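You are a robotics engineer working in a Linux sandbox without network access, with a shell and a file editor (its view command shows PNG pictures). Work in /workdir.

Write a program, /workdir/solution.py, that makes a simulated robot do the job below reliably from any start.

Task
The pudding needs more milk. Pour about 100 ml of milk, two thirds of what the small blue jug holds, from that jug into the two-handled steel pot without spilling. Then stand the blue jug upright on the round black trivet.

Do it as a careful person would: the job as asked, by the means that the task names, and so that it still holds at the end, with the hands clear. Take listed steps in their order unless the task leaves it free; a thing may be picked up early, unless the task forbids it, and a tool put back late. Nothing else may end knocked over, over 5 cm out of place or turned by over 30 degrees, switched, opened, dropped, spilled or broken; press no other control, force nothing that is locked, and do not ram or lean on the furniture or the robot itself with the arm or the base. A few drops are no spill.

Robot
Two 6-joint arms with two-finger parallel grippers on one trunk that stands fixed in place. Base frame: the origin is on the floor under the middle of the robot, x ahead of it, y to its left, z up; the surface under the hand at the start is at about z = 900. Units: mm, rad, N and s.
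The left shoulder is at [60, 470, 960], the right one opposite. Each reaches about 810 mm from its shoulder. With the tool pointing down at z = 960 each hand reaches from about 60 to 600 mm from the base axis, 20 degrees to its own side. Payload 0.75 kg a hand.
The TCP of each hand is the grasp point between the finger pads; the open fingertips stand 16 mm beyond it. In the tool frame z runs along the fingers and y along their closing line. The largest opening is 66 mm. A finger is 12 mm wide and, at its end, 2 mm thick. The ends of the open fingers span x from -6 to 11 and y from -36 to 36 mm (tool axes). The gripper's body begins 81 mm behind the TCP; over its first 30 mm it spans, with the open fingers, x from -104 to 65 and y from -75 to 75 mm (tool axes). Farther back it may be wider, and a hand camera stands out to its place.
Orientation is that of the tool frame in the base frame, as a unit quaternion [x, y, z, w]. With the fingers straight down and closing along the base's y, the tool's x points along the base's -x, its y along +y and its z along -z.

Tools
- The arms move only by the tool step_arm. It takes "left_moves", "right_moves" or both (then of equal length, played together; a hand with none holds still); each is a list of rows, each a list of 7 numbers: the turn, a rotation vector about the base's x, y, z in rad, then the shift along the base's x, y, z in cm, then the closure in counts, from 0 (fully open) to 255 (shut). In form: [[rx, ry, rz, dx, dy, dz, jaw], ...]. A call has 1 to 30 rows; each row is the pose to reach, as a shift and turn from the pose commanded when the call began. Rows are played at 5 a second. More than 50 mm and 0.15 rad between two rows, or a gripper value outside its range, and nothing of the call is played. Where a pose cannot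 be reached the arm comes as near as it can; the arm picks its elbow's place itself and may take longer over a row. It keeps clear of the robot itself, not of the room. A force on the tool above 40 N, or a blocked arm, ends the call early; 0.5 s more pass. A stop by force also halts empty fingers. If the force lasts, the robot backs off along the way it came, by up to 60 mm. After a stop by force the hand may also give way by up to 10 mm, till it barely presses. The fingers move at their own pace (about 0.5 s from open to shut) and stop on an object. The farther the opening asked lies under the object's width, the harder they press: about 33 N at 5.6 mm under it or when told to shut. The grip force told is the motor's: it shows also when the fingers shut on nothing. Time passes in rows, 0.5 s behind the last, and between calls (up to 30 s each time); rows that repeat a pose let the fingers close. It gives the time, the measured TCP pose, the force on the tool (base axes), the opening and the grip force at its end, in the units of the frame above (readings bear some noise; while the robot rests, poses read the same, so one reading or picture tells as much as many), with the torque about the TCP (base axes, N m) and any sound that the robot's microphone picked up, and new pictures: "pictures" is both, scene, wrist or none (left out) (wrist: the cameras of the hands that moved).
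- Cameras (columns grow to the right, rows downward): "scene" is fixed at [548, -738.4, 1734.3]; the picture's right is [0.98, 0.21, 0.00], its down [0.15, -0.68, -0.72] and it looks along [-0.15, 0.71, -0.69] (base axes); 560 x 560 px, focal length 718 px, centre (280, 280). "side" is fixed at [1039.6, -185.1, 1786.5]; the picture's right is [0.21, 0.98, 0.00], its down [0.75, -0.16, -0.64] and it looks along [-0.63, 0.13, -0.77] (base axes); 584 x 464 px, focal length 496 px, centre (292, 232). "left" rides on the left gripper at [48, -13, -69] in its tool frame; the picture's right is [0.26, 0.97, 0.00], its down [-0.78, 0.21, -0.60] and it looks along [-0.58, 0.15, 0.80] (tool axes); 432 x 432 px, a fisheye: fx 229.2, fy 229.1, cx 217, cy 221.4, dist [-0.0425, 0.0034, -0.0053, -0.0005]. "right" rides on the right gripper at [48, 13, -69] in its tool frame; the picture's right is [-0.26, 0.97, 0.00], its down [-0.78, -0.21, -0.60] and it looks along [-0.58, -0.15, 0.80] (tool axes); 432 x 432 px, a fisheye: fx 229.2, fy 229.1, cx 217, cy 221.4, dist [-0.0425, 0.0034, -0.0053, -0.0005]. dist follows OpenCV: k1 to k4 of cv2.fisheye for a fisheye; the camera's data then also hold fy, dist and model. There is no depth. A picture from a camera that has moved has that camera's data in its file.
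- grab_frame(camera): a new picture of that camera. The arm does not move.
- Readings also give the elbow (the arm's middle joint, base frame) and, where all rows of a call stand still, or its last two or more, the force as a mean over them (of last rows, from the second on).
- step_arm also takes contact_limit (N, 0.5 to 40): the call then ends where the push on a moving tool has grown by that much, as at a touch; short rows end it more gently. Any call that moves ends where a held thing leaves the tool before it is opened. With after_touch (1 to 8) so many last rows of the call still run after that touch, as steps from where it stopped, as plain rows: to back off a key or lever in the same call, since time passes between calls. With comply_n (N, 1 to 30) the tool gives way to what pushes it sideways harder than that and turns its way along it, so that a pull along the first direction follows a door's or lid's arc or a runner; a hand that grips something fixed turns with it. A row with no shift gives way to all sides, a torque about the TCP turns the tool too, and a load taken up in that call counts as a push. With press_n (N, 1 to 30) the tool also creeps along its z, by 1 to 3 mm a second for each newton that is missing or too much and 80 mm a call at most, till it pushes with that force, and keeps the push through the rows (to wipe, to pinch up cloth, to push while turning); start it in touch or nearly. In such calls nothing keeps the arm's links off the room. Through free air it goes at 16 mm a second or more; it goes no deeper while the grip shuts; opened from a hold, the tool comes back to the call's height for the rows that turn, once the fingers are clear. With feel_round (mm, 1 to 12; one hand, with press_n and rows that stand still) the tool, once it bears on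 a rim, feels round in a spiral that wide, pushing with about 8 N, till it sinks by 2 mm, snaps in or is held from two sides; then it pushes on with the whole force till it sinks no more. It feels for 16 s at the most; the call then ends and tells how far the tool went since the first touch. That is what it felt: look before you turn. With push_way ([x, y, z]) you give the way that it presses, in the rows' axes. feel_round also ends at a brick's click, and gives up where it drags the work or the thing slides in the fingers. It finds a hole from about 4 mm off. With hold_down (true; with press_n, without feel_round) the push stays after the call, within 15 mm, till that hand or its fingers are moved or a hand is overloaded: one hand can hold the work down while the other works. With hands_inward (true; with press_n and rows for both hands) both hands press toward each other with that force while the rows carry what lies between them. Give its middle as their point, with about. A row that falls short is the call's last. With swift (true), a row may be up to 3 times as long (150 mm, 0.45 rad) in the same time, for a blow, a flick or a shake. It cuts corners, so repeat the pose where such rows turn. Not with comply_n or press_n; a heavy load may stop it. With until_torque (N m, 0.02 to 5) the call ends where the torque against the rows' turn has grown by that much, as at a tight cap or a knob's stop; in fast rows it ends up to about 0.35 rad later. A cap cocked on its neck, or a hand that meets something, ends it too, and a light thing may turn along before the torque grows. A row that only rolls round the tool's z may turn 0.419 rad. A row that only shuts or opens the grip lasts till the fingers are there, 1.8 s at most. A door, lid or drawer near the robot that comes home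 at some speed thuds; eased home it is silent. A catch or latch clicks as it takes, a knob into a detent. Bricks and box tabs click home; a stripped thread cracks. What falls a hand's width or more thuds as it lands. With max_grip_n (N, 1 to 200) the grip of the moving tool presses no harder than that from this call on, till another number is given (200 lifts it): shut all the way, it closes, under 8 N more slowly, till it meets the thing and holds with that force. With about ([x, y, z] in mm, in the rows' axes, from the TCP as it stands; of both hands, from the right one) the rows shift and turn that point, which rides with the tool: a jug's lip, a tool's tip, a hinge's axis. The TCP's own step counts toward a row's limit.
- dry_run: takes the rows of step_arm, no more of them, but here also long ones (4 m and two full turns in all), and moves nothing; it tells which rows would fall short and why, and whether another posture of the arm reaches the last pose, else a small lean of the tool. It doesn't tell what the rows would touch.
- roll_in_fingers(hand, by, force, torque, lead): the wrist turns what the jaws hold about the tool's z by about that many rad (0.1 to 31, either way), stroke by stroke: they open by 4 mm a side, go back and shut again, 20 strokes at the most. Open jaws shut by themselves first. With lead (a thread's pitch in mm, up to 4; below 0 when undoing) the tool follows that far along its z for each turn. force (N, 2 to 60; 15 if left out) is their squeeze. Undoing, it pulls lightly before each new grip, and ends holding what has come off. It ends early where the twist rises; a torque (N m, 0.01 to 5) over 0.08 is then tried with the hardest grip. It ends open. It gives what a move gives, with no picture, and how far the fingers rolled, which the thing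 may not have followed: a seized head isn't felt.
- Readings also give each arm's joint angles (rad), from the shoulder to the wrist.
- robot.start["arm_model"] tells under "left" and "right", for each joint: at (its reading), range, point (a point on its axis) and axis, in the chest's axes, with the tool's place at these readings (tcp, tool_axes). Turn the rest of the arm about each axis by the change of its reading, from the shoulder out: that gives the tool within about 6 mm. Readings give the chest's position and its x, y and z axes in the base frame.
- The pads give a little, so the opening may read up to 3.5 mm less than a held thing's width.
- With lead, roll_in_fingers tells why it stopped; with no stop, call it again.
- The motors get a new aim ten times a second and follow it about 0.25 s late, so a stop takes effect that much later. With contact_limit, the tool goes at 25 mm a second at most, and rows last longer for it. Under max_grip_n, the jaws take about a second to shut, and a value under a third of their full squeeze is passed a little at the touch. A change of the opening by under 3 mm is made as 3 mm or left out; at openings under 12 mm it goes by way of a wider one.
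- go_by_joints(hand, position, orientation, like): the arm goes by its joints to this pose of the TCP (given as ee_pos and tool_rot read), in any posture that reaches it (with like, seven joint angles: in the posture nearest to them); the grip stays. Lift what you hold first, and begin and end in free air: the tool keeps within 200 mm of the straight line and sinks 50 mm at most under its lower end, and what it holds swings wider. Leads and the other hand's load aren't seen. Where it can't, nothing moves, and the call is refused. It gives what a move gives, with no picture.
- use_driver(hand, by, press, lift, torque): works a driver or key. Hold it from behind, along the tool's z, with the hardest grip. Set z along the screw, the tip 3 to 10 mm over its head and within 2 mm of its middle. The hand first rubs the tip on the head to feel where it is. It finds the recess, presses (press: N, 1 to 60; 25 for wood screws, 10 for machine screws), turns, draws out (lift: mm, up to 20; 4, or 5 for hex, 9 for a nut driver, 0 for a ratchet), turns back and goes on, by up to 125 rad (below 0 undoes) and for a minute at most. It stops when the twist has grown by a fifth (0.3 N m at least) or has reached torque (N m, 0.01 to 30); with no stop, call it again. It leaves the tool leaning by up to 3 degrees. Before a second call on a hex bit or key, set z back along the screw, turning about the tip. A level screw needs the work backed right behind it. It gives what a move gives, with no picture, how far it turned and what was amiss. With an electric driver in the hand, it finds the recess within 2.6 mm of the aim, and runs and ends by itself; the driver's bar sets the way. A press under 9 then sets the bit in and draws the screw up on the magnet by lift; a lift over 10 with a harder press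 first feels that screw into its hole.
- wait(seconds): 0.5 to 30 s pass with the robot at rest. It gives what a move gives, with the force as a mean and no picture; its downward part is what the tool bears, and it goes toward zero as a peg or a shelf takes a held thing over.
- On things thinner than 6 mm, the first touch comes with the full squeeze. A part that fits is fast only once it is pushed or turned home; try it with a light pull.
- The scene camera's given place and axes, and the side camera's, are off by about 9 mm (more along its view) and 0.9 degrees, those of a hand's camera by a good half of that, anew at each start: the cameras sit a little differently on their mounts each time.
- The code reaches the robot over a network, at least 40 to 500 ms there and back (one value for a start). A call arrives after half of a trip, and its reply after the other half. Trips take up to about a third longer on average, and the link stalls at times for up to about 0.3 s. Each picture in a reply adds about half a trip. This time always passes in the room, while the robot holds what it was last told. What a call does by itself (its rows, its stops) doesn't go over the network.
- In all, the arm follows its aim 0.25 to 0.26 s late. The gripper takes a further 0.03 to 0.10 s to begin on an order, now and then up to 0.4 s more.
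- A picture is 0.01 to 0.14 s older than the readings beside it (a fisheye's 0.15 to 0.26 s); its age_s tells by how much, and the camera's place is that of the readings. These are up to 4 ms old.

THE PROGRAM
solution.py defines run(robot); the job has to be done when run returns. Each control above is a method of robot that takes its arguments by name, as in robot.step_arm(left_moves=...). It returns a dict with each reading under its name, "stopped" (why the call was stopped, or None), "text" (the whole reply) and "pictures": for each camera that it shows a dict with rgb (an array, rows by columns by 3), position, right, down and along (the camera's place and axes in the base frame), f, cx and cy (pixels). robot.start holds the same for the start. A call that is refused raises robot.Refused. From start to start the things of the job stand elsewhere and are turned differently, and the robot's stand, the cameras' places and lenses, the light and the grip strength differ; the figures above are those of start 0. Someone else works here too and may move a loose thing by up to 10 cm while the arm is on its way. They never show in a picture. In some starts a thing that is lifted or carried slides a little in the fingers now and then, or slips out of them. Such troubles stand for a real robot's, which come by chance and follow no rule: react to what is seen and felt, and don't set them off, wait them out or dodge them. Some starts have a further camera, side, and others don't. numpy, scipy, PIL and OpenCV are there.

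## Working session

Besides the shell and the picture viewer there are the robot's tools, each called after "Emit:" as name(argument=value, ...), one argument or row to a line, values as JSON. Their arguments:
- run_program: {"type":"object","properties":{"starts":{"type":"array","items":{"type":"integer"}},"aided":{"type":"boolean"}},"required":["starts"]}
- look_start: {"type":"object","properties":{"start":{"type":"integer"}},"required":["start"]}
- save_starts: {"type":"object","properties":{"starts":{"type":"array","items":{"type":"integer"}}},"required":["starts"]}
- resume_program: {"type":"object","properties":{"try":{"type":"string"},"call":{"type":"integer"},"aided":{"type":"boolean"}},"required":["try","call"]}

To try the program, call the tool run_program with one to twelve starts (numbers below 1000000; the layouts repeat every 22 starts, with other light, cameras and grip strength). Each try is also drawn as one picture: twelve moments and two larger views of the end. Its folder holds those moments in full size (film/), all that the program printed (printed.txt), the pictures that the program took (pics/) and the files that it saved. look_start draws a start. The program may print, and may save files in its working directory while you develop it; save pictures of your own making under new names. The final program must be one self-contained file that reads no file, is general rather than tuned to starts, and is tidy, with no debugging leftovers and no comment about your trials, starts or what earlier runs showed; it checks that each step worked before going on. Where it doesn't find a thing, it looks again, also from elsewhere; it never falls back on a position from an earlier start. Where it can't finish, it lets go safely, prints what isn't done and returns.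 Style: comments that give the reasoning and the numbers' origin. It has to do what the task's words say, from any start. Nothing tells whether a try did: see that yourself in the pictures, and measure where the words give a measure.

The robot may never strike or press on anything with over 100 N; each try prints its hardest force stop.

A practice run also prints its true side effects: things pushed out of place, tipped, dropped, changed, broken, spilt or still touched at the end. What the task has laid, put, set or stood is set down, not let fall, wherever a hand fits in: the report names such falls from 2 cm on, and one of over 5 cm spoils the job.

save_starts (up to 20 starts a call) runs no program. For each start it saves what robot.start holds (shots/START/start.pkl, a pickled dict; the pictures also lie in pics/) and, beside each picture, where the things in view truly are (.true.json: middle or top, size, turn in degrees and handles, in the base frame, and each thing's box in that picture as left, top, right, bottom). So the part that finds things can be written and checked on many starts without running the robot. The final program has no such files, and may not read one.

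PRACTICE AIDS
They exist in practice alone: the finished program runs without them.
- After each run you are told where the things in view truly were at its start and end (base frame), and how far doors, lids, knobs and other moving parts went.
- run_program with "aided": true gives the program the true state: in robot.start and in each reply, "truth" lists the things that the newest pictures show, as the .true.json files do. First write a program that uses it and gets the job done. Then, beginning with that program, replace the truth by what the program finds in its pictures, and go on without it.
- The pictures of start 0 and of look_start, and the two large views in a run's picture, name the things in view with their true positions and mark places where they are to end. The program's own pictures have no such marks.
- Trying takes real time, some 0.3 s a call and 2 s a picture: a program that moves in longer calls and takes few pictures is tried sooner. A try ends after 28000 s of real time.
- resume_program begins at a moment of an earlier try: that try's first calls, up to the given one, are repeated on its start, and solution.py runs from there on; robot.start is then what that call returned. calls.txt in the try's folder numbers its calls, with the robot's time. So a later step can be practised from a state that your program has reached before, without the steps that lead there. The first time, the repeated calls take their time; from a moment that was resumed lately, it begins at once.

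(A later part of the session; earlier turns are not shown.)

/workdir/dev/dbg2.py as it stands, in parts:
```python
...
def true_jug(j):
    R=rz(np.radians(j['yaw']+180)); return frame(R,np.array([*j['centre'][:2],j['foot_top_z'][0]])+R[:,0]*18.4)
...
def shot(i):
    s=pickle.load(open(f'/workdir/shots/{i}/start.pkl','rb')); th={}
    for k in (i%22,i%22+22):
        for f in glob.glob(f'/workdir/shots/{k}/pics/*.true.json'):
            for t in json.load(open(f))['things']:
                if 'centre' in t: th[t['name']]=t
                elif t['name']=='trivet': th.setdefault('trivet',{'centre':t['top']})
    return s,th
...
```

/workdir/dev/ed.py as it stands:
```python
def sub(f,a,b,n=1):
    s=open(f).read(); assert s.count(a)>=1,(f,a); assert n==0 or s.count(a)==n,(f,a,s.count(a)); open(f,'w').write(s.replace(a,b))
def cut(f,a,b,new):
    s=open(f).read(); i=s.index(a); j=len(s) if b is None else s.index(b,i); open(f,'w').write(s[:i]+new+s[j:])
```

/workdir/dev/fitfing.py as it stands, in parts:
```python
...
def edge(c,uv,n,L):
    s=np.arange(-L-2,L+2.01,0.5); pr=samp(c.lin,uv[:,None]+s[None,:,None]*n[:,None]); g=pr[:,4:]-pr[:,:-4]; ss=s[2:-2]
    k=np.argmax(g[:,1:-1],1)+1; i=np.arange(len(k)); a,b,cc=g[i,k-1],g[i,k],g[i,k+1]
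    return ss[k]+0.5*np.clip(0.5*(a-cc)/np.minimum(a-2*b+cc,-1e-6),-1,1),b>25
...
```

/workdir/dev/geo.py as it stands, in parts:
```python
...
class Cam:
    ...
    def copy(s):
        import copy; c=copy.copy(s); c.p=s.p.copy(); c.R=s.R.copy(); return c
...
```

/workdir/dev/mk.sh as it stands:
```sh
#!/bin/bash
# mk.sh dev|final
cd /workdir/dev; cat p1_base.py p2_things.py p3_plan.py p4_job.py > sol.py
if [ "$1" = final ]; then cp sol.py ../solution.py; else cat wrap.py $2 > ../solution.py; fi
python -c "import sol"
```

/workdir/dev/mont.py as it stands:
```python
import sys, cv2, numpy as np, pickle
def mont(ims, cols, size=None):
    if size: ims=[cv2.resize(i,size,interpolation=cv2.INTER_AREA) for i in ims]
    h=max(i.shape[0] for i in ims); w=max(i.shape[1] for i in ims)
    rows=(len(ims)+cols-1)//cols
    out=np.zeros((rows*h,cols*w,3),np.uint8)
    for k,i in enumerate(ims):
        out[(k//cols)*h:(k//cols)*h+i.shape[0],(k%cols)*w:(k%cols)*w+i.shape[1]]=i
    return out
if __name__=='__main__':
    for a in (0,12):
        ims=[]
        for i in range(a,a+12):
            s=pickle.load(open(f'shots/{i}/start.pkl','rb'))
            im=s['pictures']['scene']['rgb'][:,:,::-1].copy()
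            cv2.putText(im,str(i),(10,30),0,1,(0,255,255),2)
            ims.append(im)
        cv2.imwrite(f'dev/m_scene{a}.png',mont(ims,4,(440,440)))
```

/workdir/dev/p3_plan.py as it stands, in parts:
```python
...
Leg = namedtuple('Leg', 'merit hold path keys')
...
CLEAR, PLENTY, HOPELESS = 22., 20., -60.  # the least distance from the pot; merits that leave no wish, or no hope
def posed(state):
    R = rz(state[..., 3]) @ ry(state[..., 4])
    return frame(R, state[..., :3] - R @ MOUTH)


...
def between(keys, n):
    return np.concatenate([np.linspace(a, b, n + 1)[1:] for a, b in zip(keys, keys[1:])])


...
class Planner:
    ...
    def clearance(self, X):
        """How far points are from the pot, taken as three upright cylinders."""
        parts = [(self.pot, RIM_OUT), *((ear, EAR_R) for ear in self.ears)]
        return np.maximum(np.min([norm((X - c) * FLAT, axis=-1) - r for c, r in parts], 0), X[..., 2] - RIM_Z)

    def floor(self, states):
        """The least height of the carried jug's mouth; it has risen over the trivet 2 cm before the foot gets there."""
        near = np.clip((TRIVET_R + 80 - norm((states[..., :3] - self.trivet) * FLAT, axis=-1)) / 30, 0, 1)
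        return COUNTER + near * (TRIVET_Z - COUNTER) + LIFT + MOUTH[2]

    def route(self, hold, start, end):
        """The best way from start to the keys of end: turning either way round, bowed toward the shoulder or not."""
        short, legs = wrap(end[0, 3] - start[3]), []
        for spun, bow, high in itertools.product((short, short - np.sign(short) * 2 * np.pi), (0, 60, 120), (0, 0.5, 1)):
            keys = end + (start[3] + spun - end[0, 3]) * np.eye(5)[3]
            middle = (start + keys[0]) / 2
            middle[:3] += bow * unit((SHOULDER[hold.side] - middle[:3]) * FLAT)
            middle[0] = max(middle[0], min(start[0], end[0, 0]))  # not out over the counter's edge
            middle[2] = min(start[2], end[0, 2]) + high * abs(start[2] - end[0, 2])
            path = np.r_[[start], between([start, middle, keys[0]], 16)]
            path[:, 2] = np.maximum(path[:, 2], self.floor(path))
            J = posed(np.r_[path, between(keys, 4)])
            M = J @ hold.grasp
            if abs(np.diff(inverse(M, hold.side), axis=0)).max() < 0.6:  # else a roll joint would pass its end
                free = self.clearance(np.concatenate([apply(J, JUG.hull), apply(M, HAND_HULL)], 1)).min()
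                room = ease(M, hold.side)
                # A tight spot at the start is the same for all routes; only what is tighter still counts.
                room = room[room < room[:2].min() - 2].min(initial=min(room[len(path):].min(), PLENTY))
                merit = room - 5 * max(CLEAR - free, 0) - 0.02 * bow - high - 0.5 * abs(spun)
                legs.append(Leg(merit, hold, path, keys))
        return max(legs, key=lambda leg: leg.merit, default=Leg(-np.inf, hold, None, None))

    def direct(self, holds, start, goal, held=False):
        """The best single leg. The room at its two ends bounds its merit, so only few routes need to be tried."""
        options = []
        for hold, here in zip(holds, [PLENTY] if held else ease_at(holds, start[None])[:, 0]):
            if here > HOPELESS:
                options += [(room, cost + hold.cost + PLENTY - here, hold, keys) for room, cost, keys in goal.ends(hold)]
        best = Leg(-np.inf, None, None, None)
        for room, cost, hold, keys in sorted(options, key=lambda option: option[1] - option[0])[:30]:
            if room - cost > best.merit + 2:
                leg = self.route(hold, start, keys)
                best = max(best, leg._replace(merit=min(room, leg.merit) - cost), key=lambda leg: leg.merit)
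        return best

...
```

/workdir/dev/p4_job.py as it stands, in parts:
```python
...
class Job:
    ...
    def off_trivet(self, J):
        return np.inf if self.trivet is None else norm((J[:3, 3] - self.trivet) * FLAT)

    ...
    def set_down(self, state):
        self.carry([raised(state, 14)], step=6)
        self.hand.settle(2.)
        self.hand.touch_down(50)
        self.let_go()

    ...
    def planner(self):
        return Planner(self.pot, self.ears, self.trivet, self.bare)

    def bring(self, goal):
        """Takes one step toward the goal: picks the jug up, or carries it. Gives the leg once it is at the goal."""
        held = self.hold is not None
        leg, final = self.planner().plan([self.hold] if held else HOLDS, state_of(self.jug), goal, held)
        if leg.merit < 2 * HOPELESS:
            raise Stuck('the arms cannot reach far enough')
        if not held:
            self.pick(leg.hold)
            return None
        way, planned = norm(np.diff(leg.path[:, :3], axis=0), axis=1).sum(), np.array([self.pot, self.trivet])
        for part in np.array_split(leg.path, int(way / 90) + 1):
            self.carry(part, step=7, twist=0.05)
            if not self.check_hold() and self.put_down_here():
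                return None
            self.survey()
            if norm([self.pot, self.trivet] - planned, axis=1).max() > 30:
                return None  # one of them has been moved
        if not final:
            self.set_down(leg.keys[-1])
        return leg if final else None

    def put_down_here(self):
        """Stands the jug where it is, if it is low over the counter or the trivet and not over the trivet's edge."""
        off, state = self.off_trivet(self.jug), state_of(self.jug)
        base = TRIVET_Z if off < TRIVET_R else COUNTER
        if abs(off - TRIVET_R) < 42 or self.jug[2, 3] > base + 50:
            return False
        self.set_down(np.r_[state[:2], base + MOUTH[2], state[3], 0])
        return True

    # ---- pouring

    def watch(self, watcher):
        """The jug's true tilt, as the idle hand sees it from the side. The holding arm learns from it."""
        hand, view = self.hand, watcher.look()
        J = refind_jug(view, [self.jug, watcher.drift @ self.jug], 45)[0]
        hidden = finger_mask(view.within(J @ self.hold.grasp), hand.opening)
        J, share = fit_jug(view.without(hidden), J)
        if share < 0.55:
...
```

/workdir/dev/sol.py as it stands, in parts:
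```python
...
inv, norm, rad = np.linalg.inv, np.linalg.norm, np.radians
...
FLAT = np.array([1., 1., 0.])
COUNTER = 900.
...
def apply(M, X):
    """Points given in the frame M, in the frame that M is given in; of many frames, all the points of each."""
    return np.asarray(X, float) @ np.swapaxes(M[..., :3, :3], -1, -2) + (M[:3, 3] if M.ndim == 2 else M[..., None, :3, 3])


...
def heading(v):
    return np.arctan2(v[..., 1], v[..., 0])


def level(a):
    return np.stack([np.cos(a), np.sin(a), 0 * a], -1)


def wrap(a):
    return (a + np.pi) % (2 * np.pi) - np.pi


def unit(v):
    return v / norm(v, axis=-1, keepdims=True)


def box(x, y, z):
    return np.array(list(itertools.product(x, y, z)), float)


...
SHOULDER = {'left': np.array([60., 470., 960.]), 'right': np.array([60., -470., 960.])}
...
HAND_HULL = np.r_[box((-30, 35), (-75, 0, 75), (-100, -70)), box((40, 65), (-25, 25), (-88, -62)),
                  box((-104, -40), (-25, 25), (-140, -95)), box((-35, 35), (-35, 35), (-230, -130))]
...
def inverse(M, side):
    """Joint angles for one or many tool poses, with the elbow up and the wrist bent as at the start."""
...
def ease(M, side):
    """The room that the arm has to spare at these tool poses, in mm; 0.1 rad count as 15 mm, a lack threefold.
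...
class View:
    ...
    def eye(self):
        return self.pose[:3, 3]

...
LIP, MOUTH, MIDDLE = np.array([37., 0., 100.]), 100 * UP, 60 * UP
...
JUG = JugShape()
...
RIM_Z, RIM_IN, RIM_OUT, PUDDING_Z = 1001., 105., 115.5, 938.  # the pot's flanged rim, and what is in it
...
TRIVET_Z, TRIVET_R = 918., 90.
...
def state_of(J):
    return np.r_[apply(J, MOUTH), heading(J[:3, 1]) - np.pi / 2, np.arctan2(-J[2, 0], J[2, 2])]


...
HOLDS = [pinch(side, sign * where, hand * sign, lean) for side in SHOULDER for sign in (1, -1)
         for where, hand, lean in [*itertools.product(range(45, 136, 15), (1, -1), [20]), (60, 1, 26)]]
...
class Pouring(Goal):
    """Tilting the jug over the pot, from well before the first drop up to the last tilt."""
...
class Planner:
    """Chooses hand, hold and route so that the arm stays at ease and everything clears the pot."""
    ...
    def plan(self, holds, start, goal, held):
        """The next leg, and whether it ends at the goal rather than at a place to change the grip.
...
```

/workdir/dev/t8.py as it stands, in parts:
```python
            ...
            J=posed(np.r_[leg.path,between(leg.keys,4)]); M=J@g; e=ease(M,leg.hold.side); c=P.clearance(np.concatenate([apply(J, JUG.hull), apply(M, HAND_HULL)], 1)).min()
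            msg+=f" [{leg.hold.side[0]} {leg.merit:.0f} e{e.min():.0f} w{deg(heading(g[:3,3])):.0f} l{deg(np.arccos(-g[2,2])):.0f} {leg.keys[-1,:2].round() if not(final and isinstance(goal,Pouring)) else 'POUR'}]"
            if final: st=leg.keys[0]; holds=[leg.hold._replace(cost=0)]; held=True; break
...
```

```bash
cd /workdir/dev; nproc; python - <<'E'
from ed import *
sub('t8.py',"{leg.keys[-1,:2].round()","h{(norm(np.diff(leg.path[:,:3],axis=0),axis=1)*(leg.path[1:,2]>1045)).sum():.0f} {leg.keys[-1,:2].round()")
E
./mk.sh dev; python t8.py $(seq 0 21) > /tmp/t8_before.txt 2>&1; python - <<'E'
from ed import *
f='p3_plan.py'
cut(f,"    def route(self, hold, start, end):","    def direct(",'''    def room(self, hold, J):
        """How near jug and hand come to the pot in these poses of the jug."""
        return self.clearance(np.concatenate([apply(J, JUG.hull), apply(J @ hold.grasp, HAND_HULL)], -2)).min()

    def route(self, hold, start, end):
        """The best way from start to the keys of end: turning either way round, bowed toward the shoulder or not.

        The jug stays low and upright for as much of the way as pot and reach allow.
        """
        short, share, legs = wrap(end[0, 3] - start[3]), np.linspace(0, 1, 33), []
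        low, high, share = (start, end[0], share) if start[2] < end[0, 2] else (end[0], start, 1 - share)
        for spun, bow, climb in itertools.product((short, short - np.sign(short) * 2 * np.pi), (0, 60, 120),
                                                  ((0.85, 1), (0.5, 1), (0, 1), (0, 0.5))):
            keys = end + (start[3] + spun - end[0, 3]) * np.eye(5)[3]
            middle = (start + keys[0]) / 2
            middle[:3] += bow * unit((SHOULDER[hold.side] - middle[:3]) * FLAT)
            middle[0] = max(middle[0], min(start[0], end[0, 0]))  # not out over the counter's edge
            path = np.r_[[start], between([start, middle, keys[0]], 16)]
            path[:, 2] = np.maximum(np.interp(share, climb, [low[2], high[2]]), self.floor(path))
            path[:, 4] = np.interp(share, climb, [low[4], high[4]])
            J = posed(np.r_[path, between(keys, 4)])
            M = J @ hold.grasp
            if abs(np.diff(inverse(M, hold.side), axis=0)).max() < 0.6:  # else a roll joint would pass its end
                room = ease(M, hold.side)
                # A tight spot at the start is the same for all routes; only what is tighter still counts.
                room = room[room < room[:2].min() - 2].min(initial=min(room[len(path):].min(), PLENTY))
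                cost = 5 * max(CLEAR - self.distance(hold, J), 0) + 0.02 * bow + 0.5 * abs(spun) + 3 * (1.85 - sum(climb))
                legs.append(Leg(room - cost, hold, path, keys))
        return max(legs, key=lambda leg: leg.merit, default=Leg(-np.inf, hold, None, None))

'''.replace("def room(","def distance("))
E
./mk.sh dev; python t8.py $(seq 0 21) > /tmp/t8_after.txt 2>&1; paste -d'\n' /tmp/t8_before.txt /tmp/t8_after.txt | sed -E 's/ l2[0-9]//g; s/ +/ /g; s/\.\]/]/g; s/\. / /g'
```

```text
2
0 d556 [l 19 e27 w-60 h0 [346 0]] [r 20 e21 w-90 h118 POUR] [r 20 e27 w-90 h119 [346 0]] [l 10 e19 w-75 h0 [584 285]] 1.3 0.0 0.0
0 d556 [l 19 e27 w-60 h0 [346 0]] [r 20 e21 w-90 h114 POUR] [r 20 e27 w-90 h75 [346 0]] [l 10 e19 w-75 h0 [584 285]] 1.8 0.0 0.0
1 d581 [l 19 e20 w-60 h0 [296 -42]] [r 20 e45 w-90 h110 POUR] [r 18 e26 w-90 h197 [296 -42]] [l 8 e24 w60 h0 [573 219]] 2.1 10.0 0.0
1 d581 [l 19 e20 w-60 h0 [296 -42]] [r 19 e45 w-90 h110 POUR] [r 17 e26 w-90 h107 [296 -42]] [l 8 e24 w60 h0 [573 219]] 3.0 10.0 0.0
2 d566 [r 18 e45 w-90 h204 POUR] [r 19 e22 w-90 h246 [296 0]] [l 10 e18 w45 h0 [552 211]] 1.1 10.0 0.0
2 d566 [r 14 e45 w-90 h204 POUR] [r 16 e22 w-90 h206 [296 0]] [l 10 e18 w45 h0 [552 211]] 1.5 10.0 0.0
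3 d525 [l 20 e24 w-60 h0 [290 -36]] [r 20 e45 w-90 h110 POUR] [r 19 e24 w-90 h179 [290 0]] [l 12 e35 w45 h0 [541 286]] 1.9 10.0 0.0
3 d525 [l 20 e24 w-60 h0 [290 -36]] [r 19 e45 w-90 h110 POUR] [r 18 e24 w-90 h74 [290 0]] [l 12 e35 w45 h0 [541 286]] 2.6 10.0 0.0
4 d548 [l 19 e31 w-120 h0 [296 0]] [r 20 e45 w-90 h118 POUR] [r 19 e22 w-90 h183 [296 0]] [l 12 e27 w45 h0 [551 250]] 1.9 10.0 0.0
4 d548 [l 19 e31 w-120 h0 [296 0]] [r 19 e45 w-90 h118 POUR] [r 17 e22 w-90 h111 [296 0]] [l 12 e27 w45 h0 [551 250]] 2.7 10.0 0.0
5 d554 [l 11 e28 w90 h103 POUR] [l 15 e30 w90 h154 [584 327]] 0.0 10.0 0.0
5 d554 [l 11 e28 w90 h112 POUR] [l 15 e30 w90 h89 [584 327]] 0.0 10.0 0.0
6 d606 [l 19 e43 w-90 h0 [296 0]] [r 20 e45 w-90 h118 POUR] [r 19 e22 w-90 h183 [296 0]] [l -1 e21 w60 h0 [591 247]] 2.7 30.0 0.0
6 d606 [l 19 e43 w-90 h0 [296 0]] [r 19 e45 w-90 h118 POUR] [r 17 e22 w-90 h111 [296 0]] [l -1 e21 w60 h0 [591 247]] 3.7 30.0 0.0
7 d665 [l 17 e25 w105 h0 [346 84]] [l 17 e27 w-45 h0 [346 0]] [r 20 e27 w-90 h124 POUR] [r 4 e5 w-90 h202 [346 0]] [l -41 e18 w60 h0 [618 211]] 2.5 30.0 12.0
7 d665 [l 17 e25 w105 h0 [346 84]] [l 17 e31 w-45 h0 [346 0]] [r 20 e31 w-90 h115 POUR] [r 20 e31 w-90 h75 [346 0]] [l 19 e31 w-60 h0 [346 84]] [l -38 e22 w60 h0 [618 211]] 3.9 30.0 12.0
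8 d562 [r 20 e40 w120 h0 [296 -78]] [r 18 e45 w-90 h196 POUR] [r 19 e22 w-90 h246 [296 0]] [l 12 e22 w45 h0 [541 200]] 1.7 10.0 0.0
8 d562 [r 20 e40 w120 h0 [296 -78]] [r 16 e45 w-90 h165 POUR] [r 16 e22 w-90 h206 [296 0]] [l 12 e22 w45 h0 [541 200]] 3.8 10.0 0.0
9 d594 [l 0 e11 w90 h98 POUR] [l -3 e17 w90 h150 [596 277]] 1.1 20.0 3.0
9 d594 [l 0 e11 w90 h112 POUR] [l -3 e17 w90 h88 [596 277]] 1.4 20.0 3.0
10 d546 [l 11 e28 w90 h92 POUR] [l 15 e36 w90 h140 [569 300]] 0.0 10.0 0.0
10 d546 [l 11 e28 w90 h111 POUR] [l 15 e36 w90 h87 [569 300]] 0.0 10.0 0.0
11 d554 [l 16 e23 w45 h0 [294 0]] [r 19 e36 w-90 h243 POUR] [r 19 e23 w-90 h245 [294 0]] [l 12 e25 w45 h0 [535 206]] 1.8 10.0 0.0
11 d554 [l 16 e23 w45 h0 [294 0]] [r 16 e36 w-90 h243 POUR] [r 16 e23 w-90 h245 [294 0]] [l 12 e25 w45 h0 [535 206]] 4.0 10.0 0.0
12 d604 [l 16 e21 w45 h0 [298 0]] [r 19 e35 w-90 h178 POUR] [r 19 e21 w-90 h231 [298 0]] [l -1 e21 w60 h0 [578 222]] 3.0 30.0 0.0
12 d604 [l 16 e30 w-135 h0 [298 0]] [r 19 e42 w-90 h119 POUR] [r 17 e21 w-90 h113 [298 0]] [l -1 e21 w60 h0 [578 222]] 4.1 30.0 0.0
13 d643 [l 13 e18 w-90 h0 [346 0]] [r 20 e21 w-90 h118 POUR] [r 20 e31 w-90 h119 [346 0]] [l 19 e31 w-60 h0 [346 84]] [l -24 e20 w60 h0 [609 210]] 2.6 20.0 9.0
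13 d643 [l 13 e18 w-90 h0 [346 0]] [r 20 e21 w-90 h114 POUR] [r 4 e5 w-90 h75 [346 0]] [l -28 e18 w60 h0 [609 210]] 2.2 20.0 9.0
14 d552 [l 16 e22 w45 h0 [296 0]] [r 19 e36 w-90 h244 POUR] [r 19 e22 w-90 h246 [296 0]] [l 12 e25 w45 h0 [547 231]] 1.8 10.0 0.0
14 d552 [l 16 e22 w45 h0 [296 0]] [r 16 e36 w-90 h244 POUR] [r 16 e22 w-90 h206 [296 0]] [l 12 e25 w45 h0 [547 231]] 3.9 10.0 0.0
15 d572 [l 11 e28 w90 h96 POUR] [l 10 e22 w90 h140 [579 282]] 0.0 20.0 0.0
15 d572 [l 11 e28 w90 h111 POUR] [l 10 e22 w90 h87 [579 282]] 0.0 20.0 0.0
16 d507 [l 16 e24 w45 h0 [288 0]] [r 19 e38 w-90 h238 POUR] [r 19 e24 w-90 h240 [288 0]] [l 11 e38 w45 h0 [503 246]] 2.3 10.0 0.0
16 d507 [l 16 e24 w45 h0 [288 0]] [r 16 e38 w-90 h238 POUR] [r 16 e24 w-90 h115 [288 0]] [l 11 e38 w45 h0 [503 246]] 4.9 10.0 0.0
17 d586 [l 19 e20 w-60 h0 [296 -42]] [r 20 e45 w-90 h110 POUR] [r 19 e22 w-90 h183 [296 0]] [l 9 e21 w60 h0 [582 225]] 2.0 10.0 0.0
17 d586 [l 19 e20 w-60 h0 [296 -42]] [r 19 e45 w-90 h110 POUR] [r 17 e22 w-90 h111 [296 0]] [l 9 e21 w60 h0 [582 225]] 2.8 10.0 0.0
18 d626 [l 19 e27 w105 h0 [346 0]] [l -6 e4 w90 h111 POUR] [l -21 e16 w90 h151 [624 296]] 2.4 20.0 9.0
18 d626 [l 19 e27 w105 h0 [346 0]] [l -6 e4 w90 h113 POUR] [l -21 e16 w90 h89 [624 296]] 2.8 20.0 9.0
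19 d518 [l 20 e20 w-60 h0 [296 -42]] [r 20 e45 w-90 h110 POUR] [r 19 e22 w-90 h183 [296 0]] [l 12 e36 w45 h0 [528 272]] 2.0 10.0 0.0
19 d518 [l 20 e20 w-60 h0 [296 -42]] [r 19 e45 w-90 h110 POUR] [r 17 e22 w-90 h111 [296 0]] [l 12 e36 w45 h0 [528 272]] 2.6 10.0 0.0
20 d602 [l 19 e50 w-60 h0 [296 0]] [r 19 e45 w-90 h244 POUR] [r 18 e26 w-90 h217 [296 -42]] [l 0 e17 w60 h0 [578 206]] 1.6 20.0 0.0
20 d602 [l 19 e20 w-60 h0 [296 -42]] [r 16 e45 w-90 h176 POUR] [r 16 e26 w-90 h115 [296 -42]] [l 0 e17 w60 h0 [578 206]] 3.6 20.0 0.0
21 d574 [l 16 e22 w45 h0 [296 0]] [r 19 e36 w-90 h174 POUR] [r 19 e22 w-90 h183 [296 0]] [l 9 e21 w60 h0 [579 249]] 2.1 10.0 0.0
21 d574 [l 16 e22 w45 h0 [296 0]] [r 17 e36 w-90 h112 POUR] [r 17 e22 w-90 h111 [296 0]] [l 9 e21 w60 h0 [579 249]] 2.8 10.0 0.0
```

```bash
cd /workdir/dev; sed -i 's/ + 3 \* (1.85 - sum(climb))/ + 8 * (1.85 - sum(climb))/' p3_plan.py; ./mk.sh dev; python t8.py 2 7 8 11 13 14 16 20 | sed -E 's/ l2[0-9]//g; s/ +/ /g; s/\.\]/]/g; s/\. / /g'; python - <<'E'
from dbg2 import *
import sol
s,th=shot(14)
pot=np.r_[th['steel pot']['centre'][:2],RIM_Z]; tr=np.r_[th['trivet']['centre'][:2],TRIVET_Z]; ears=rad(th['steel pot']['yaw'])
bare=box(np.arange(pot[0]-290+56,500,6),np.arange(-150,250,6),[COUNTER]); P=Planner(pot,ears,tr,bare)
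st=state_of(true_jug(th['milk jug'])); g=Pouring(pot,rad(54),rad(73))
leg,_=P.plan(HOLDS,st,g,False); st=leg.keys[-1]; leg,_=P.plan(HOLDS,st,g,False)
print(leg.path[::4].round(1)); 
for z in (1018,1133):
    p=leg.path.copy(); p[:,2]=z; J=posed(p); print(z,ease(J@leg.hold.grasp,'right')[::4].round(),[round(P.distance(leg.hold,j[None])) for j in J[::4]])
E
```

```text
2 d566 [r 8 e45 w-90 h204 POUR] [r 14 e22 w-90 h115 [296 0]] [l 10 e18 w45 h0 [552 211]] 1.5 10.0 0.0
7 d665 [l 17 e25 w105 h0 [346 84]] [l 17 e31 w-45 h0 [346 0]] [r 20 e31 w-90 h115 POUR] [r 20 e31 w-90 h75 [346 0]] [l 19 e31 w-60 h0 [346 84]] [l -38 e22 w60 h0 [618 211]] 4.0 30.0 12.0
8 d562 [r 20 e40 w120 h0 [296 -78]] [r 13 e71 w-90 h115 POUR] [r 13 e22 w-90 h115 [296 0]] [l 12 e22 w45 h0 [541 200]] 6.9 10.0 0.0
11 d554 [l 16 e23 w45 h0 [294 0]] [r 11 e36 w-90 h116 POUR] [r 14 e23 w-90 h116 [294 0]] [l 12 e25 w45 h0 [535 206]] 7.2 10.0 0.0
13 d643 [l 13 e18 w-90 h0 [346 0]] [r 20 e21 w-90 h114 POUR] [r 4 e5 w-90 h75 [346 0]] [l -28 e18 w60 h0 [609 210]] 2.1 20.0 9.0
14 d552 [l 16 e22 w45 h0 [296 0]] [r 11 e36 w-90 h115 POUR] [r 14 e22 w-90 h115 [296 0]] [l 12 e25 w45 h0 [547 231]] 7.5 10.0 0.0
16 d507 [l 15 e35 w-135 h0 [288 0]] [r 14 e46 w-90 h115 POUR] [r 14 e24 w-90 h115 [288 0]] [l 11 e38 w45 h0 [503 246]] 7.1 10.0 0.0
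20 d602 [l 20 e20 w-105 h0 [296 -42]] [r 13 e62 w-90 h115 POUR] [r 14 e26 w-90 h115 [296 -42]] [l 0 e17 w60 h0 [578 206]] 7.1 20.0 0.0
[[ 296.     0.  1018.    -2.6    0. ]
 [ 296.   -50.9 1018.    -2.5    0. ]
 [ 296.  -101.8 1018.    -2.5    0. ]
 [ 296.  -152.6 1018.    -2.4    0. ]
 [ 296.  -203.5 1018.    -2.3    0. ]
 [ 321.2 -207.4 1033.2   -2.3    0.1]
 [ 346.4 -211.3 1066.5   -2.2    0.1]
 [ 371.6 -215.2 1099.8   -2.1    0.2]
 [ 396.9 -219.1 1133.    -2.1    0.2]]
1018 [ 36.  80. 101.  95.  94.  87.  81.  79.  80.] [101, 85, 68, 62, 69, 46, 23, 2, -13]
1133 [-71.  16.  53.  87. 109. 116. 114. 111. 105.] [110, 89, 74, 72, 78, 72, 54, 35, 34]
```

```bash
cd /workdir/dev; python - <<'E'
from ed import *
sub('p3_plan.py',"""                cost = 5 * max(CLEAR - self.distance(hold, J), 0) + 0.02 * bow + 0.5 * abs(spun) + 8 * (1.85 - sum(climb))
                legs.append(Leg(room - cost, hold, path, keys))""","""                cost = 0.02 * bow + 0.5 * abs(spun) + 6 * (1.85 - sum(climb))
                legs.append(Leg(room - cost - 5 * max(CLEAR - self.distance(hold, J), 0), hold, path, keys))""")
f='p4_job.py'
sub(f,"""        way, planned = norm(np.diff(leg.path[:, :3], axis=0), axis=1).sum(), np.array([self.pot, self.trivet])
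        for part in np.array_split(leg.path, int(way / 90) + 1):
""","""        way = np.cumsum(norm(np.diff(leg.path[:, :3], axis=0), axis=1))
        looks = np.linspace(0, way[-1], int(way[-1] / 90) + 2)[1:-1]  # at least every 9 cm
        planned = np.array([self.pot, self.trivet])
        for part in np.split(leg.path, np.unique(np.searchsorted(way, looks)) + 1):
""")
cut(f,"    def put_down_here(self):","    # ---- pouring",'''    def put_down_here(self):
        """Stands the jug on what is under it, just inside or outside the trivet's edge. Not if the pot is too near."""
        off, state = self.off_trivet(self.jug), state_of(self.jug)
        base, safe = (TRIVET_Z, min(off, TRIVET_R - 25)) if off < TRIVET_R else (COUNTER, max(off, TRIVET_R + 42))
        place = self.jug[:3, 3] + (safe - off) * level(heading(self.jug[:3, 3] - self.trivet))
        state = np.r_[place[:2], base + MOUTH[2], state[3], 0]
        if self.planner().distance(self.hold, posed(state)) < CLEAR / 2:
            return False
        self.set_down(state)
        return True

''')
E
./mk.sh dev h_faults.py; sed -i 's/(340,128):.topup.,(370,233):.giveup.,(342,76):.moved.,(345,129):.drop.,(306,164):.potmoved./(340,128):"topup",(370,233):"topup",(326,171):"topup"/' h_faults.py; ./mk.sh dev h_faults.py; grep case= h_faults.py | head -1; grep -E "drop|slid|False" ../runs/021_start14/log.txt | cut -c1-220 | head -5
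```

```text
    case={(340,128):"topup",(370,233):"topup",(326,171):"topup"}.get((round(jug[0]),round(jug[1])))
0 0s case drop x
7 13s plan (Leg(12 left [-13.6 -23.6  84.5] [ 40.6 156.2 -14.2] to [ 306.    -32.   1000.     -7.33    0.  ]), False) 
29 40s plan (Leg(16 left [-13.7 -23.4  84.8] [ 44.  156.4 -13.2] to [ 306.    -32.   1000.     -7.33    0.  ]), False) 
34 50s check_hold False grasp [-14.2 -23.5 110.1] [ 39.9 157.  -13.8] open 4.5 askew [-0.75 -3.03 -0.  ] [-0.16  0.28  5.08] mid [319.  86. 949.] yaw -138 tilt 0.6 | true [310.0, 77.0, 951.0] yaw -135.0 tilt 1 F26
47 62s plan (Leg(19 left [-13.6 -23.6  84.5] [ 40.6 156.2 -14.2] to [ 306.    -32.   1000.     -1.05    0.  ]), False) 
```

Emit:
run_program(
  starts=[32,59,23,2,33,36],
  aided=true,
)

```text
start 32: the program ran to its end; ended at 527 s after 313 calls; force stops 0; side effects: none; picture: runs/022_start32/film.png
truly, at the start (base frame, mm): milk jug middle [340.0, 128.0, 950.0], turned -122.0 degrees; steel pot middle [530.0, -20.0, 951.0], turned -90.0 degrees; trivet top [578.0, 297.0, 918.0], turned -59.0 degrees; ramekin middle [597.0, -475.0, 932.0], turned -53.0 degrees; ramekin middle [597.0, -345.0, 932.0], turned -90.0 degrees; ramekin middle [597.0, -605.0, 932.0], turned -16.0 degrees; trivet middle [578.0, 297.0, 909.0], turned -59.0 degrees; wooden tray middle [662.0, -475.0, 931.0], turned -90.0 degrees
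truly, at the end (base frame, mm): milk jug middle [585.0, 283.0, 968.0], turned -46.0 degrees; steel pot middle [530.0, -20.0, 951.0], turned -90.0 degrees; trivet top [578.0, 297.0, 918.0], turned -59.0 degrees; ramekin middle [597.0, -475.0, 932.0], turned -53.0 degrees; ramekin middle [597.0, -345.0, 932.0], turned -90.0 degrees; trivet middle [578.0, 297.0, 909.0], turned -59.0 degrees; ramekin middle [597.0, -605.0, 932.0], turned -16.0 degrees; oven temperature dial middle [535.0, 531.0, 808.0], turned to 0.0 degrees (shut 0.0, open 260.0); front right knob middle [643.0, 617.0, 921.0], turned to 0.0 degrees (shut 0.0, open 160.0); wooden tray middle [662.0, -475.0, 931.0], turned -90.0 degrees
truly, parts that move: top baking drawer unit drawer slides from 0 (shut) to 470 (open) mm: 0 at the start, 0 to 0 on the way, 0 at the end; oven temperature dial turns from 0 (shut) to 260 (open) degrees: 0 at the start, 0 to 0 on the way, 0 at the end; front right knob turns from 0 (shut) to 160 (open) degrees: 0 at the start, 0 to 0 on the way, 0 at the end; second baking drawer unit drawer slides from 0 (shut) to 470 (open) mm: 0 at the start, 0 to 0 on the way, 0 at the end; kitchen scale tare button slides from 0 (shut) to 2 (open) mm: -0 at the start, -0 to -0 on the way, -0 at the end; back right knob turns from 0 (shut) to 160 (open) degrees: 0 at the start, 0 to 0 on the way, 0 at the end; back left knob turns from 0 (shut) to 160 (open) degrees: 0 at the start, 0 to 0 on the way, 0 at the end; front left knob turns from 0 (shut) to 160 (open) degrees: 0 at the start, 0 to 0 on the way, 0 at the end
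Done: about 92 of 100 ml are poured.
Done: the jug stands on the trivet.

start 59: the program ran to its end; ended at 332 s after 186 calls; force stops 0; side effects: none; picture: runs/022_start59/film.png
truly, at the start (base frame, mm): milk jug middle [370.0, 233.0, 950.0], turned -103.0 degrees; steel pot middle [530.0, -20.0, 951.0], turned -90.0 degrees; trivet top [598.0, 275.0, 918.0], turned 97.0 degrees; ramekin middle [597.0, -475.0, 932.0], turned -53.0 degrees; ramekin middle [597.0, -345.0, 932.0], turned -90.0 degrees; ramekin middle [597.0, -605.0, 932.0], turned -16.0 degrees; wooden tray middle [662.0, -475.0, 931.0], turned -90.0 degrees; trivet middle [598.0, 275.0, 909.0], turned 97.0 degrees
truly, at the end (base frame, mm): milk jug middle [599.0, 269.0, 968.0], turned -28.0 degrees; steel pot middle [530.0, -20.0, 951.0], turned -90.0 degrees; trivet top [598.0, 275.0, 918.0], turned 97.0 degrees; ramekin middle [597.0, -475.0, 932.0], turned -53.0 degrees; ramekin middle [597.0, -345.0, 932.0], turned -90.0 degrees; ramekin middle [597.0, -605.0, 932.0], turned -16.0 degrees; oven temperature dial middle [535.0, 531.0, 808.0], turned to 0.0 degrees (shut 0.0, open 260.0); trivet middle [598.0, 275.0, 909.0], turned 97.0 degrees; front right knob middle [643.0, 617.0, 921.0], turned to 0.0 degrees (shut 0.0, open 160.0); wooden tray middle [662.0, -475.0, 931.0], turned -90.0 degrees
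truly, parts that move: top baking drawer unit drawer slides from 0 (shut) to 470 (open) mm: 0 at the start, 0 to 0 on the way, 0 at the end; oven temperature dial turns from 0 (shut) to 260 (open) degrees: 0 at the start, 0 to 0 on the way, 0 at the end; front right knob turns from 0 (shut) to 160 (open) degrees: 0 at the start, 0 to 0 on the way, 0 at the end; second baking drawer unit drawer slides from 0 (shut) to 470 (open) mm: 0 at the start, 0 to 0 on the way, 0 at the end; kitchen scale tare button slides from 0 (shut) to 2 (open) mm: -0 at the start, -0 to -0 on the way, -0 at the end; back right knob turns from 0 (shut) to 160 (open) degrees: 0 at the start, 0 to 0 on the way, 0 at the end; back left knob turns from 0 (shut) to 160 (open) degrees: 0 at the start, 0 to 0 on the way, 0 at the end
Done: about 88 of 100 ml are poured.
Done: the jug stands on the trivet.

start 23: the program ran to its end; ended at 477 s after 298 calls; force stops 0; side effects: none; picture: runs/022_start23/film.png
truly, at the start (base frame, mm): milk jug middle [326.0, 171.0, 950.0], turned 116.0 degrees; steel pot middle [530.0, -70.0, 951.0], turned -90.0 degrees; trivet top [582.0, 215.0, 918.0], turned 109.0 degrees; ramekin middle [597.0, -525.0, 932.0], turned -53.0 degrees; ramekin middle [597.0, -395.0, 932.0], turned -90.0 degrees; ramekin middle [597.0, -655.0, 932.0], turned -16.0 degrees; trivet middle [582.0, 215.0, 909.0], turned 109.0 degrees; wooden tray middle [662.0, -525.0, 931.0], turned -90.0 degrees
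truly, at the end (base frame, mm): milk jug middle [589.0, 212.0, 968.0], turned -17.0 degrees; steel pot middle [530.0, -70.0, 951.0], turned -90.0 degrees; trivet top [582.0, 215.0, 918.0], turned 109.0 degrees; ramekin middle [597.0, -525.0, 932.0], turned -53.0 degrees; ramekin middle [597.0, -395.0, 932.0], turned -90.0 degrees; ramekin middle [597.0, -655.0, 932.0], turned -16.0 degrees; oven temperature dial middle [535.0, 481.0, 808.0], turned to 0.0 degrees (shut 0.0, open 260.0); front right knob middle [643.0, 567.0, 921.0], turned to 0.0 degrees (shut 0.0, open 160.0); wooden tray middle [662.0, -525.0, 931.0], turned -90.0 degrees
truly, parts that move: top baking drawer unit drawer slides from 0 (shut) to 470 (open) mm: 0 at the start, 0 to 0 on the way, 0 at the end; oven temperature dial turns from 0 (shut) to 260 (open) degrees: 0 at the start, 0 to 0 on the way, 0 at the end; front right knob turns from 0 (shut) to 160 (open) degrees: 0 at the start, 0 to 0 on the way, 0 at the end; back right knob turns from 0 (shut) to 160 (open) degrees: 0 at the start, 0 to 0 on the way, 0 at the end; second baking drawer unit drawer slides from 0 (shut) to 470 (open) mm: 0 at the start, 0 to 0 on the way, 0 at the end; kitchen scale tare button slides from 0 (shut) to 2 (open) mm: -0 at the start, -0 to -0 on the way, -0 at the end; back left knob turns from 0 (shut) to 160 (open) degrees: 0 at the start, 0 to 0 on the way, 0 at the end
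Done: about 99 of 100 ml are poured.
Done: the jug stands on the trivet.

start 2: the program ran to its end; ended at 207 s after 153 calls; force stops 0; side effects: none; picture: runs/022_start2/film.png
truly, at the start (base frame, mm): milk jug middle [345.0, -11.0, 950.0], turned 92.0 degrees; steel pot middle [530.0, -120.0, 951.0], turned -90.0 degrees; trivet top [561.0, 206.0, 918.0], turned 91.0 degrees; ramekin middle [597.0, -445.0, 932.0], turned -90.0 degrees; ramekin middle [597.0, -575.0, 932.0], turned -53.0 degrees; front right knob middle [643.0, 517.0, 921.0], turned to 0.0 degrees (shut 0.0, open 160.0); oven temperature dial middle [535.0, 431.0, 808.0], turned to 0.0 degrees (shut 0.0, open 260.0); back right knob middle [643.0, 570.0, 921.0], turned to 0.0 degrees (shut 0.0, open 160.0); back left knob middle [643.0, 623.0, 921.0], turned to 0.0 degrees (shut 0.0, open 160.0); ramekin middle [597.0, -705.0, 932.0], turned -16.0 degrees; trivet middle [561.0, 206.0, 909.0], turned 91.0 degrees
truly, at the end (base frame, mm): milk jug middle [546.0, 229.0, 968.0], turned 120.0 degrees; steel pot middle [530.0, -120.0, 951.0], turned -90.0 degrees; trivet top [561.0, 206.0, 918.0], turned 91.0 degrees; ramekin middle [597.0, -445.0, 932.0], turned -90.0 degrees; ramekin middle [597.0, -575.0, 932.0], turned -53.0 degrees; front right knob middle [643.0, 517.0, 921.0], turned to 0.0 degrees (shut 0.0, open 160.0); oven temperature dial middle [535.0, 431.0, 808.0], turned to 0.0 degrees (shut 0.0, open 260.0)
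truly, parts that move: front right knob turns from 0 (shut) to 160 (open) degrees: 0 at the start, 0 to 0 on the way, 0 at the end; oven temperature dial turns from 0 (shut) to 260 (open) degrees: 0 at the start, 0 to 0 on the way, 0 at the end; back right knob turns from 0 (shut) to 160 (open) degrees: 0 at the start, 0 to 0 on the way, 0 at the end; back left knob turns from 0 (shut) to 160 (open) degrees: 0 at the start, 0 to 0 on the way, 0 at the end; top baking drawer unit drawer slides from 0 (shut) to 470 (open) mm: 0 at the start, 0 to 0 on the way, 0 at the end; kitchen scale tare button slides from 0 (shut) to 2 (open) mm: -0 at the start, -0 to -0 on the way, -0 at the end; second baking drawer unit drawer slides from 0 (shut) to 470 (open) mm: 0 at the start, 0 to 0 on the way, 0 at the end; front left knob turns from 0 (shut) to 160 (open) degrees: 0 at the start, 0 to 0 on the way, 0 at the end
Done: about 100 of 100 ml are poured.
Done: the jug stands on the trivet.

start 33: the program ran to its end; ended at 337 s after 254 calls; force stops 0; side effects: none; picture: runs/022_start33/film.png
truly, at the start (base frame, mm): milk jug middle [299.0, 29.0, 950.0], turned -82.0 degrees; steel pot middle [528.0, -118.0, 951.0], turned 95.0 degrees; trivet top [544.0, 201.0, 918.0], turned -12.0 degrees; ramekin middle [597.0, -525.0, 932.0], turned -53.0 degrees; ramekin middle [597.0, -395.0, 932.0], turned -90.0 degrees; ramekin middle [597.0, -655.0, 932.0], turned -16.0 degrees; oven temperature dial middle [535.0, 481.0, 808.0], turned to 0.0 degrees (shut 0.0, open 260.0); front right knob middle [643.0, 567.0, 921.0], turned to 0.0 degrees (shut 0.0, open 160.0); trivet middle [544.0, 201.0, 909.0], turned -12.0 degrees; wooden tray middle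 [662.0, -525.0, 931.0], turned -90.0 degrees; back right knob middle [643.0, 620.0, 921.0], turned to 0.0 degrees (shut 0.0, open 160.0)
truly, at the end (base frame, mm): milk jug middle [345.0, -167.0, 950.0], turned 54.0 degrees; steel pot middle [528.0, -118.0, 951.0], turned 95.0 degrees; trivet top [544.0, 201.0, 918.0], turned -12.0 degrees; ramekin middle [597.0, -525.0, 932.0], turned -53.0 degrees; ramekin middle [597.0, -395.0, 932.0], turned -90.0 degrees; ramekin middle [597.0, -655.0, 932.0], turned -16.0 degrees; oven temperature dial middle [535.0, 481.0, 808.0], turned to 0.0 degrees (shut 0.0, open 260.0); front right knob middle [643.0, 567.0, 921.0], turned to 0.0 degrees (shut 0.0, open 160.0); trivet middle [544.0, 201.0, 909.0], turned -12.0 degrees; wooden tray middle [662.0, -525.0, 931.0], turned -90.0 degrees; back right knob middle [643.0, 620.0, 921.0], turned to 0.0 degrees (shut 0.0, open 160.0)
truly, parts that move: oven temperature dial turns from 0 (shut) to 260 (open) degrees: 0 at the start, 0 to 0 on the way, 0 at the end; front right knob turns from 0 (shut) to 160 (open) degrees: 0 at the start, 0 to 0 on the way, 0 at the end; back right knob turns from 0 (shut) to 160 (open) degrees: 0 at the start, 0 to 0 on the way, 0 at the end; top baking drawer unit drawer slides from 0 (shut) to 470 (open) mm: 0 at the start, 0 to 0 on the way, 0 at the end; second baking drawer unit drawer slides from 0 (shut) to 470 (open) mm: 0 at the start, 0 to 0 on the way, 0 at the end; kitchen scale tare button slides from 0 (shut) to 2 (open) mm: -0 at the start, -0 to -0 on the way, -0 at the end; back left knob turns from 0 (shut) to 160 (open) degrees: 0 at the start, 0 to 0 on the way, 0 at the end
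Giving up: the arms cannot reach far enough.
Done: about 106 of 100 ml are poured.
Not done: the jug does not stand on the trivet.

start 36: the program ran to its end; ended at 346 s after 234 calls; force stops 0; side effects: none; picture: runs/022_start36/film.png
truly, at the start (base frame, mm): milk jug middle [345.0, 129.0, 950.0], turned -84.0 degrees; steel pot middle [530.0, -120.0, 951.0], turned -90.0 degrees; trivet top [556.0, 227.0, 918.0], turned -90.0 degrees; ramekin middle [597.0, -445.0, 932.0], turned -90.0 degrees; ramekin middle [597.0, -575.0, 932.0], turned -53.0 degrees; front right knob middle [643.0, 517.0, 921.0], turned to 0.0 degrees (shut 0.0, open 160.0); oven temperature dial middle [535.0, 431.0, 808.0], turned to 0.0 degrees (shut 0.0, open 260.0); back right knob middle [643.0, 570.0, 921.0], turned to 0.0 degrees (shut 0.0, open 160.0); trivet middle [556.0, 227.0, 909.0], turned -90.0 degrees; back left knob middle [643.0, 623.0, 921.0], turned to 0.0 degrees (shut 0.0, open 160.0); ramekin middle [597.0, -705.0, 932.0], turned -16.0 degrees; wooden tray middle [662.0, -575.0, 931.0], turned -90.0 degrees
truly, at the end (base frame, mm): milk jug middle [568.0, 228.0, 968.0], turned 3.0 degrees; steel pot middle [530.0, -120.0, 951.0], turned -90.0 degrees; trivet top [556.0, 227.0, 918.0], turned -90.0 degrees; ramekin middle [597.0, -445.0, 932.0], turned -90.0 degrees; ramekin middle [597.0, -575.0, 932.0], turned -53.0 degrees; front right knob middle [643.0, 517.0, 921.0], turned to 0.0 degrees (shut 0.0, open 160.0); oven temperature dial middle [535.0, 431.0, 808.0], turned to 0.0 degrees (shut 0.0, open 260.0); back right knob middle [643.0, 570.0, 921.0], turned to 0.0 degrees (shut 0.0, open 160.0); trivet middle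 [556.0, 227.0, 909.0], turned -90.0 degrees
truly, parts that move: front right knob turns from 0 (shut) to 160 (open) degrees: 0 at the start, 0 to 0 on the way, 0 at the end; oven temperature dial turns from 0 (shut) to 260 (open) degrees: 0 at the start, 0 to 0 on the way, 0 at the end; back right knob turns from 0 (shut) to 160 (open) degrees: 0 at the start, 0 to 0 on the way, 0 at the end; back left knob turns from 0 (shut) to 160 (open) degrees: 0 at the start, 0 to 0 on the way, 0 at the end; top baking drawer unit drawer slides from 0 (shut) to 470 (open) mm: 0 at the start, 0 to 0 on the way, 0 at the end; second baking drawer unit drawer slides from 0 (shut) to 470 (open) mm: 0 at the start, 0 to 0 on the way, 0 at the end; kitchen scale tare button slides from 0 (shut) to 2 (open) mm: -0 at the start, -0 to -0 on the way, -0 at the end
Hitch: stopped in row 11 (right hand): the held thing left the tool; the commanded pose is now the measured one.
Hitch: the jug has slipped out of the fingers.
Done: about 107 of 100 ml are poured.
Done: the jug stands on the trivet.
```

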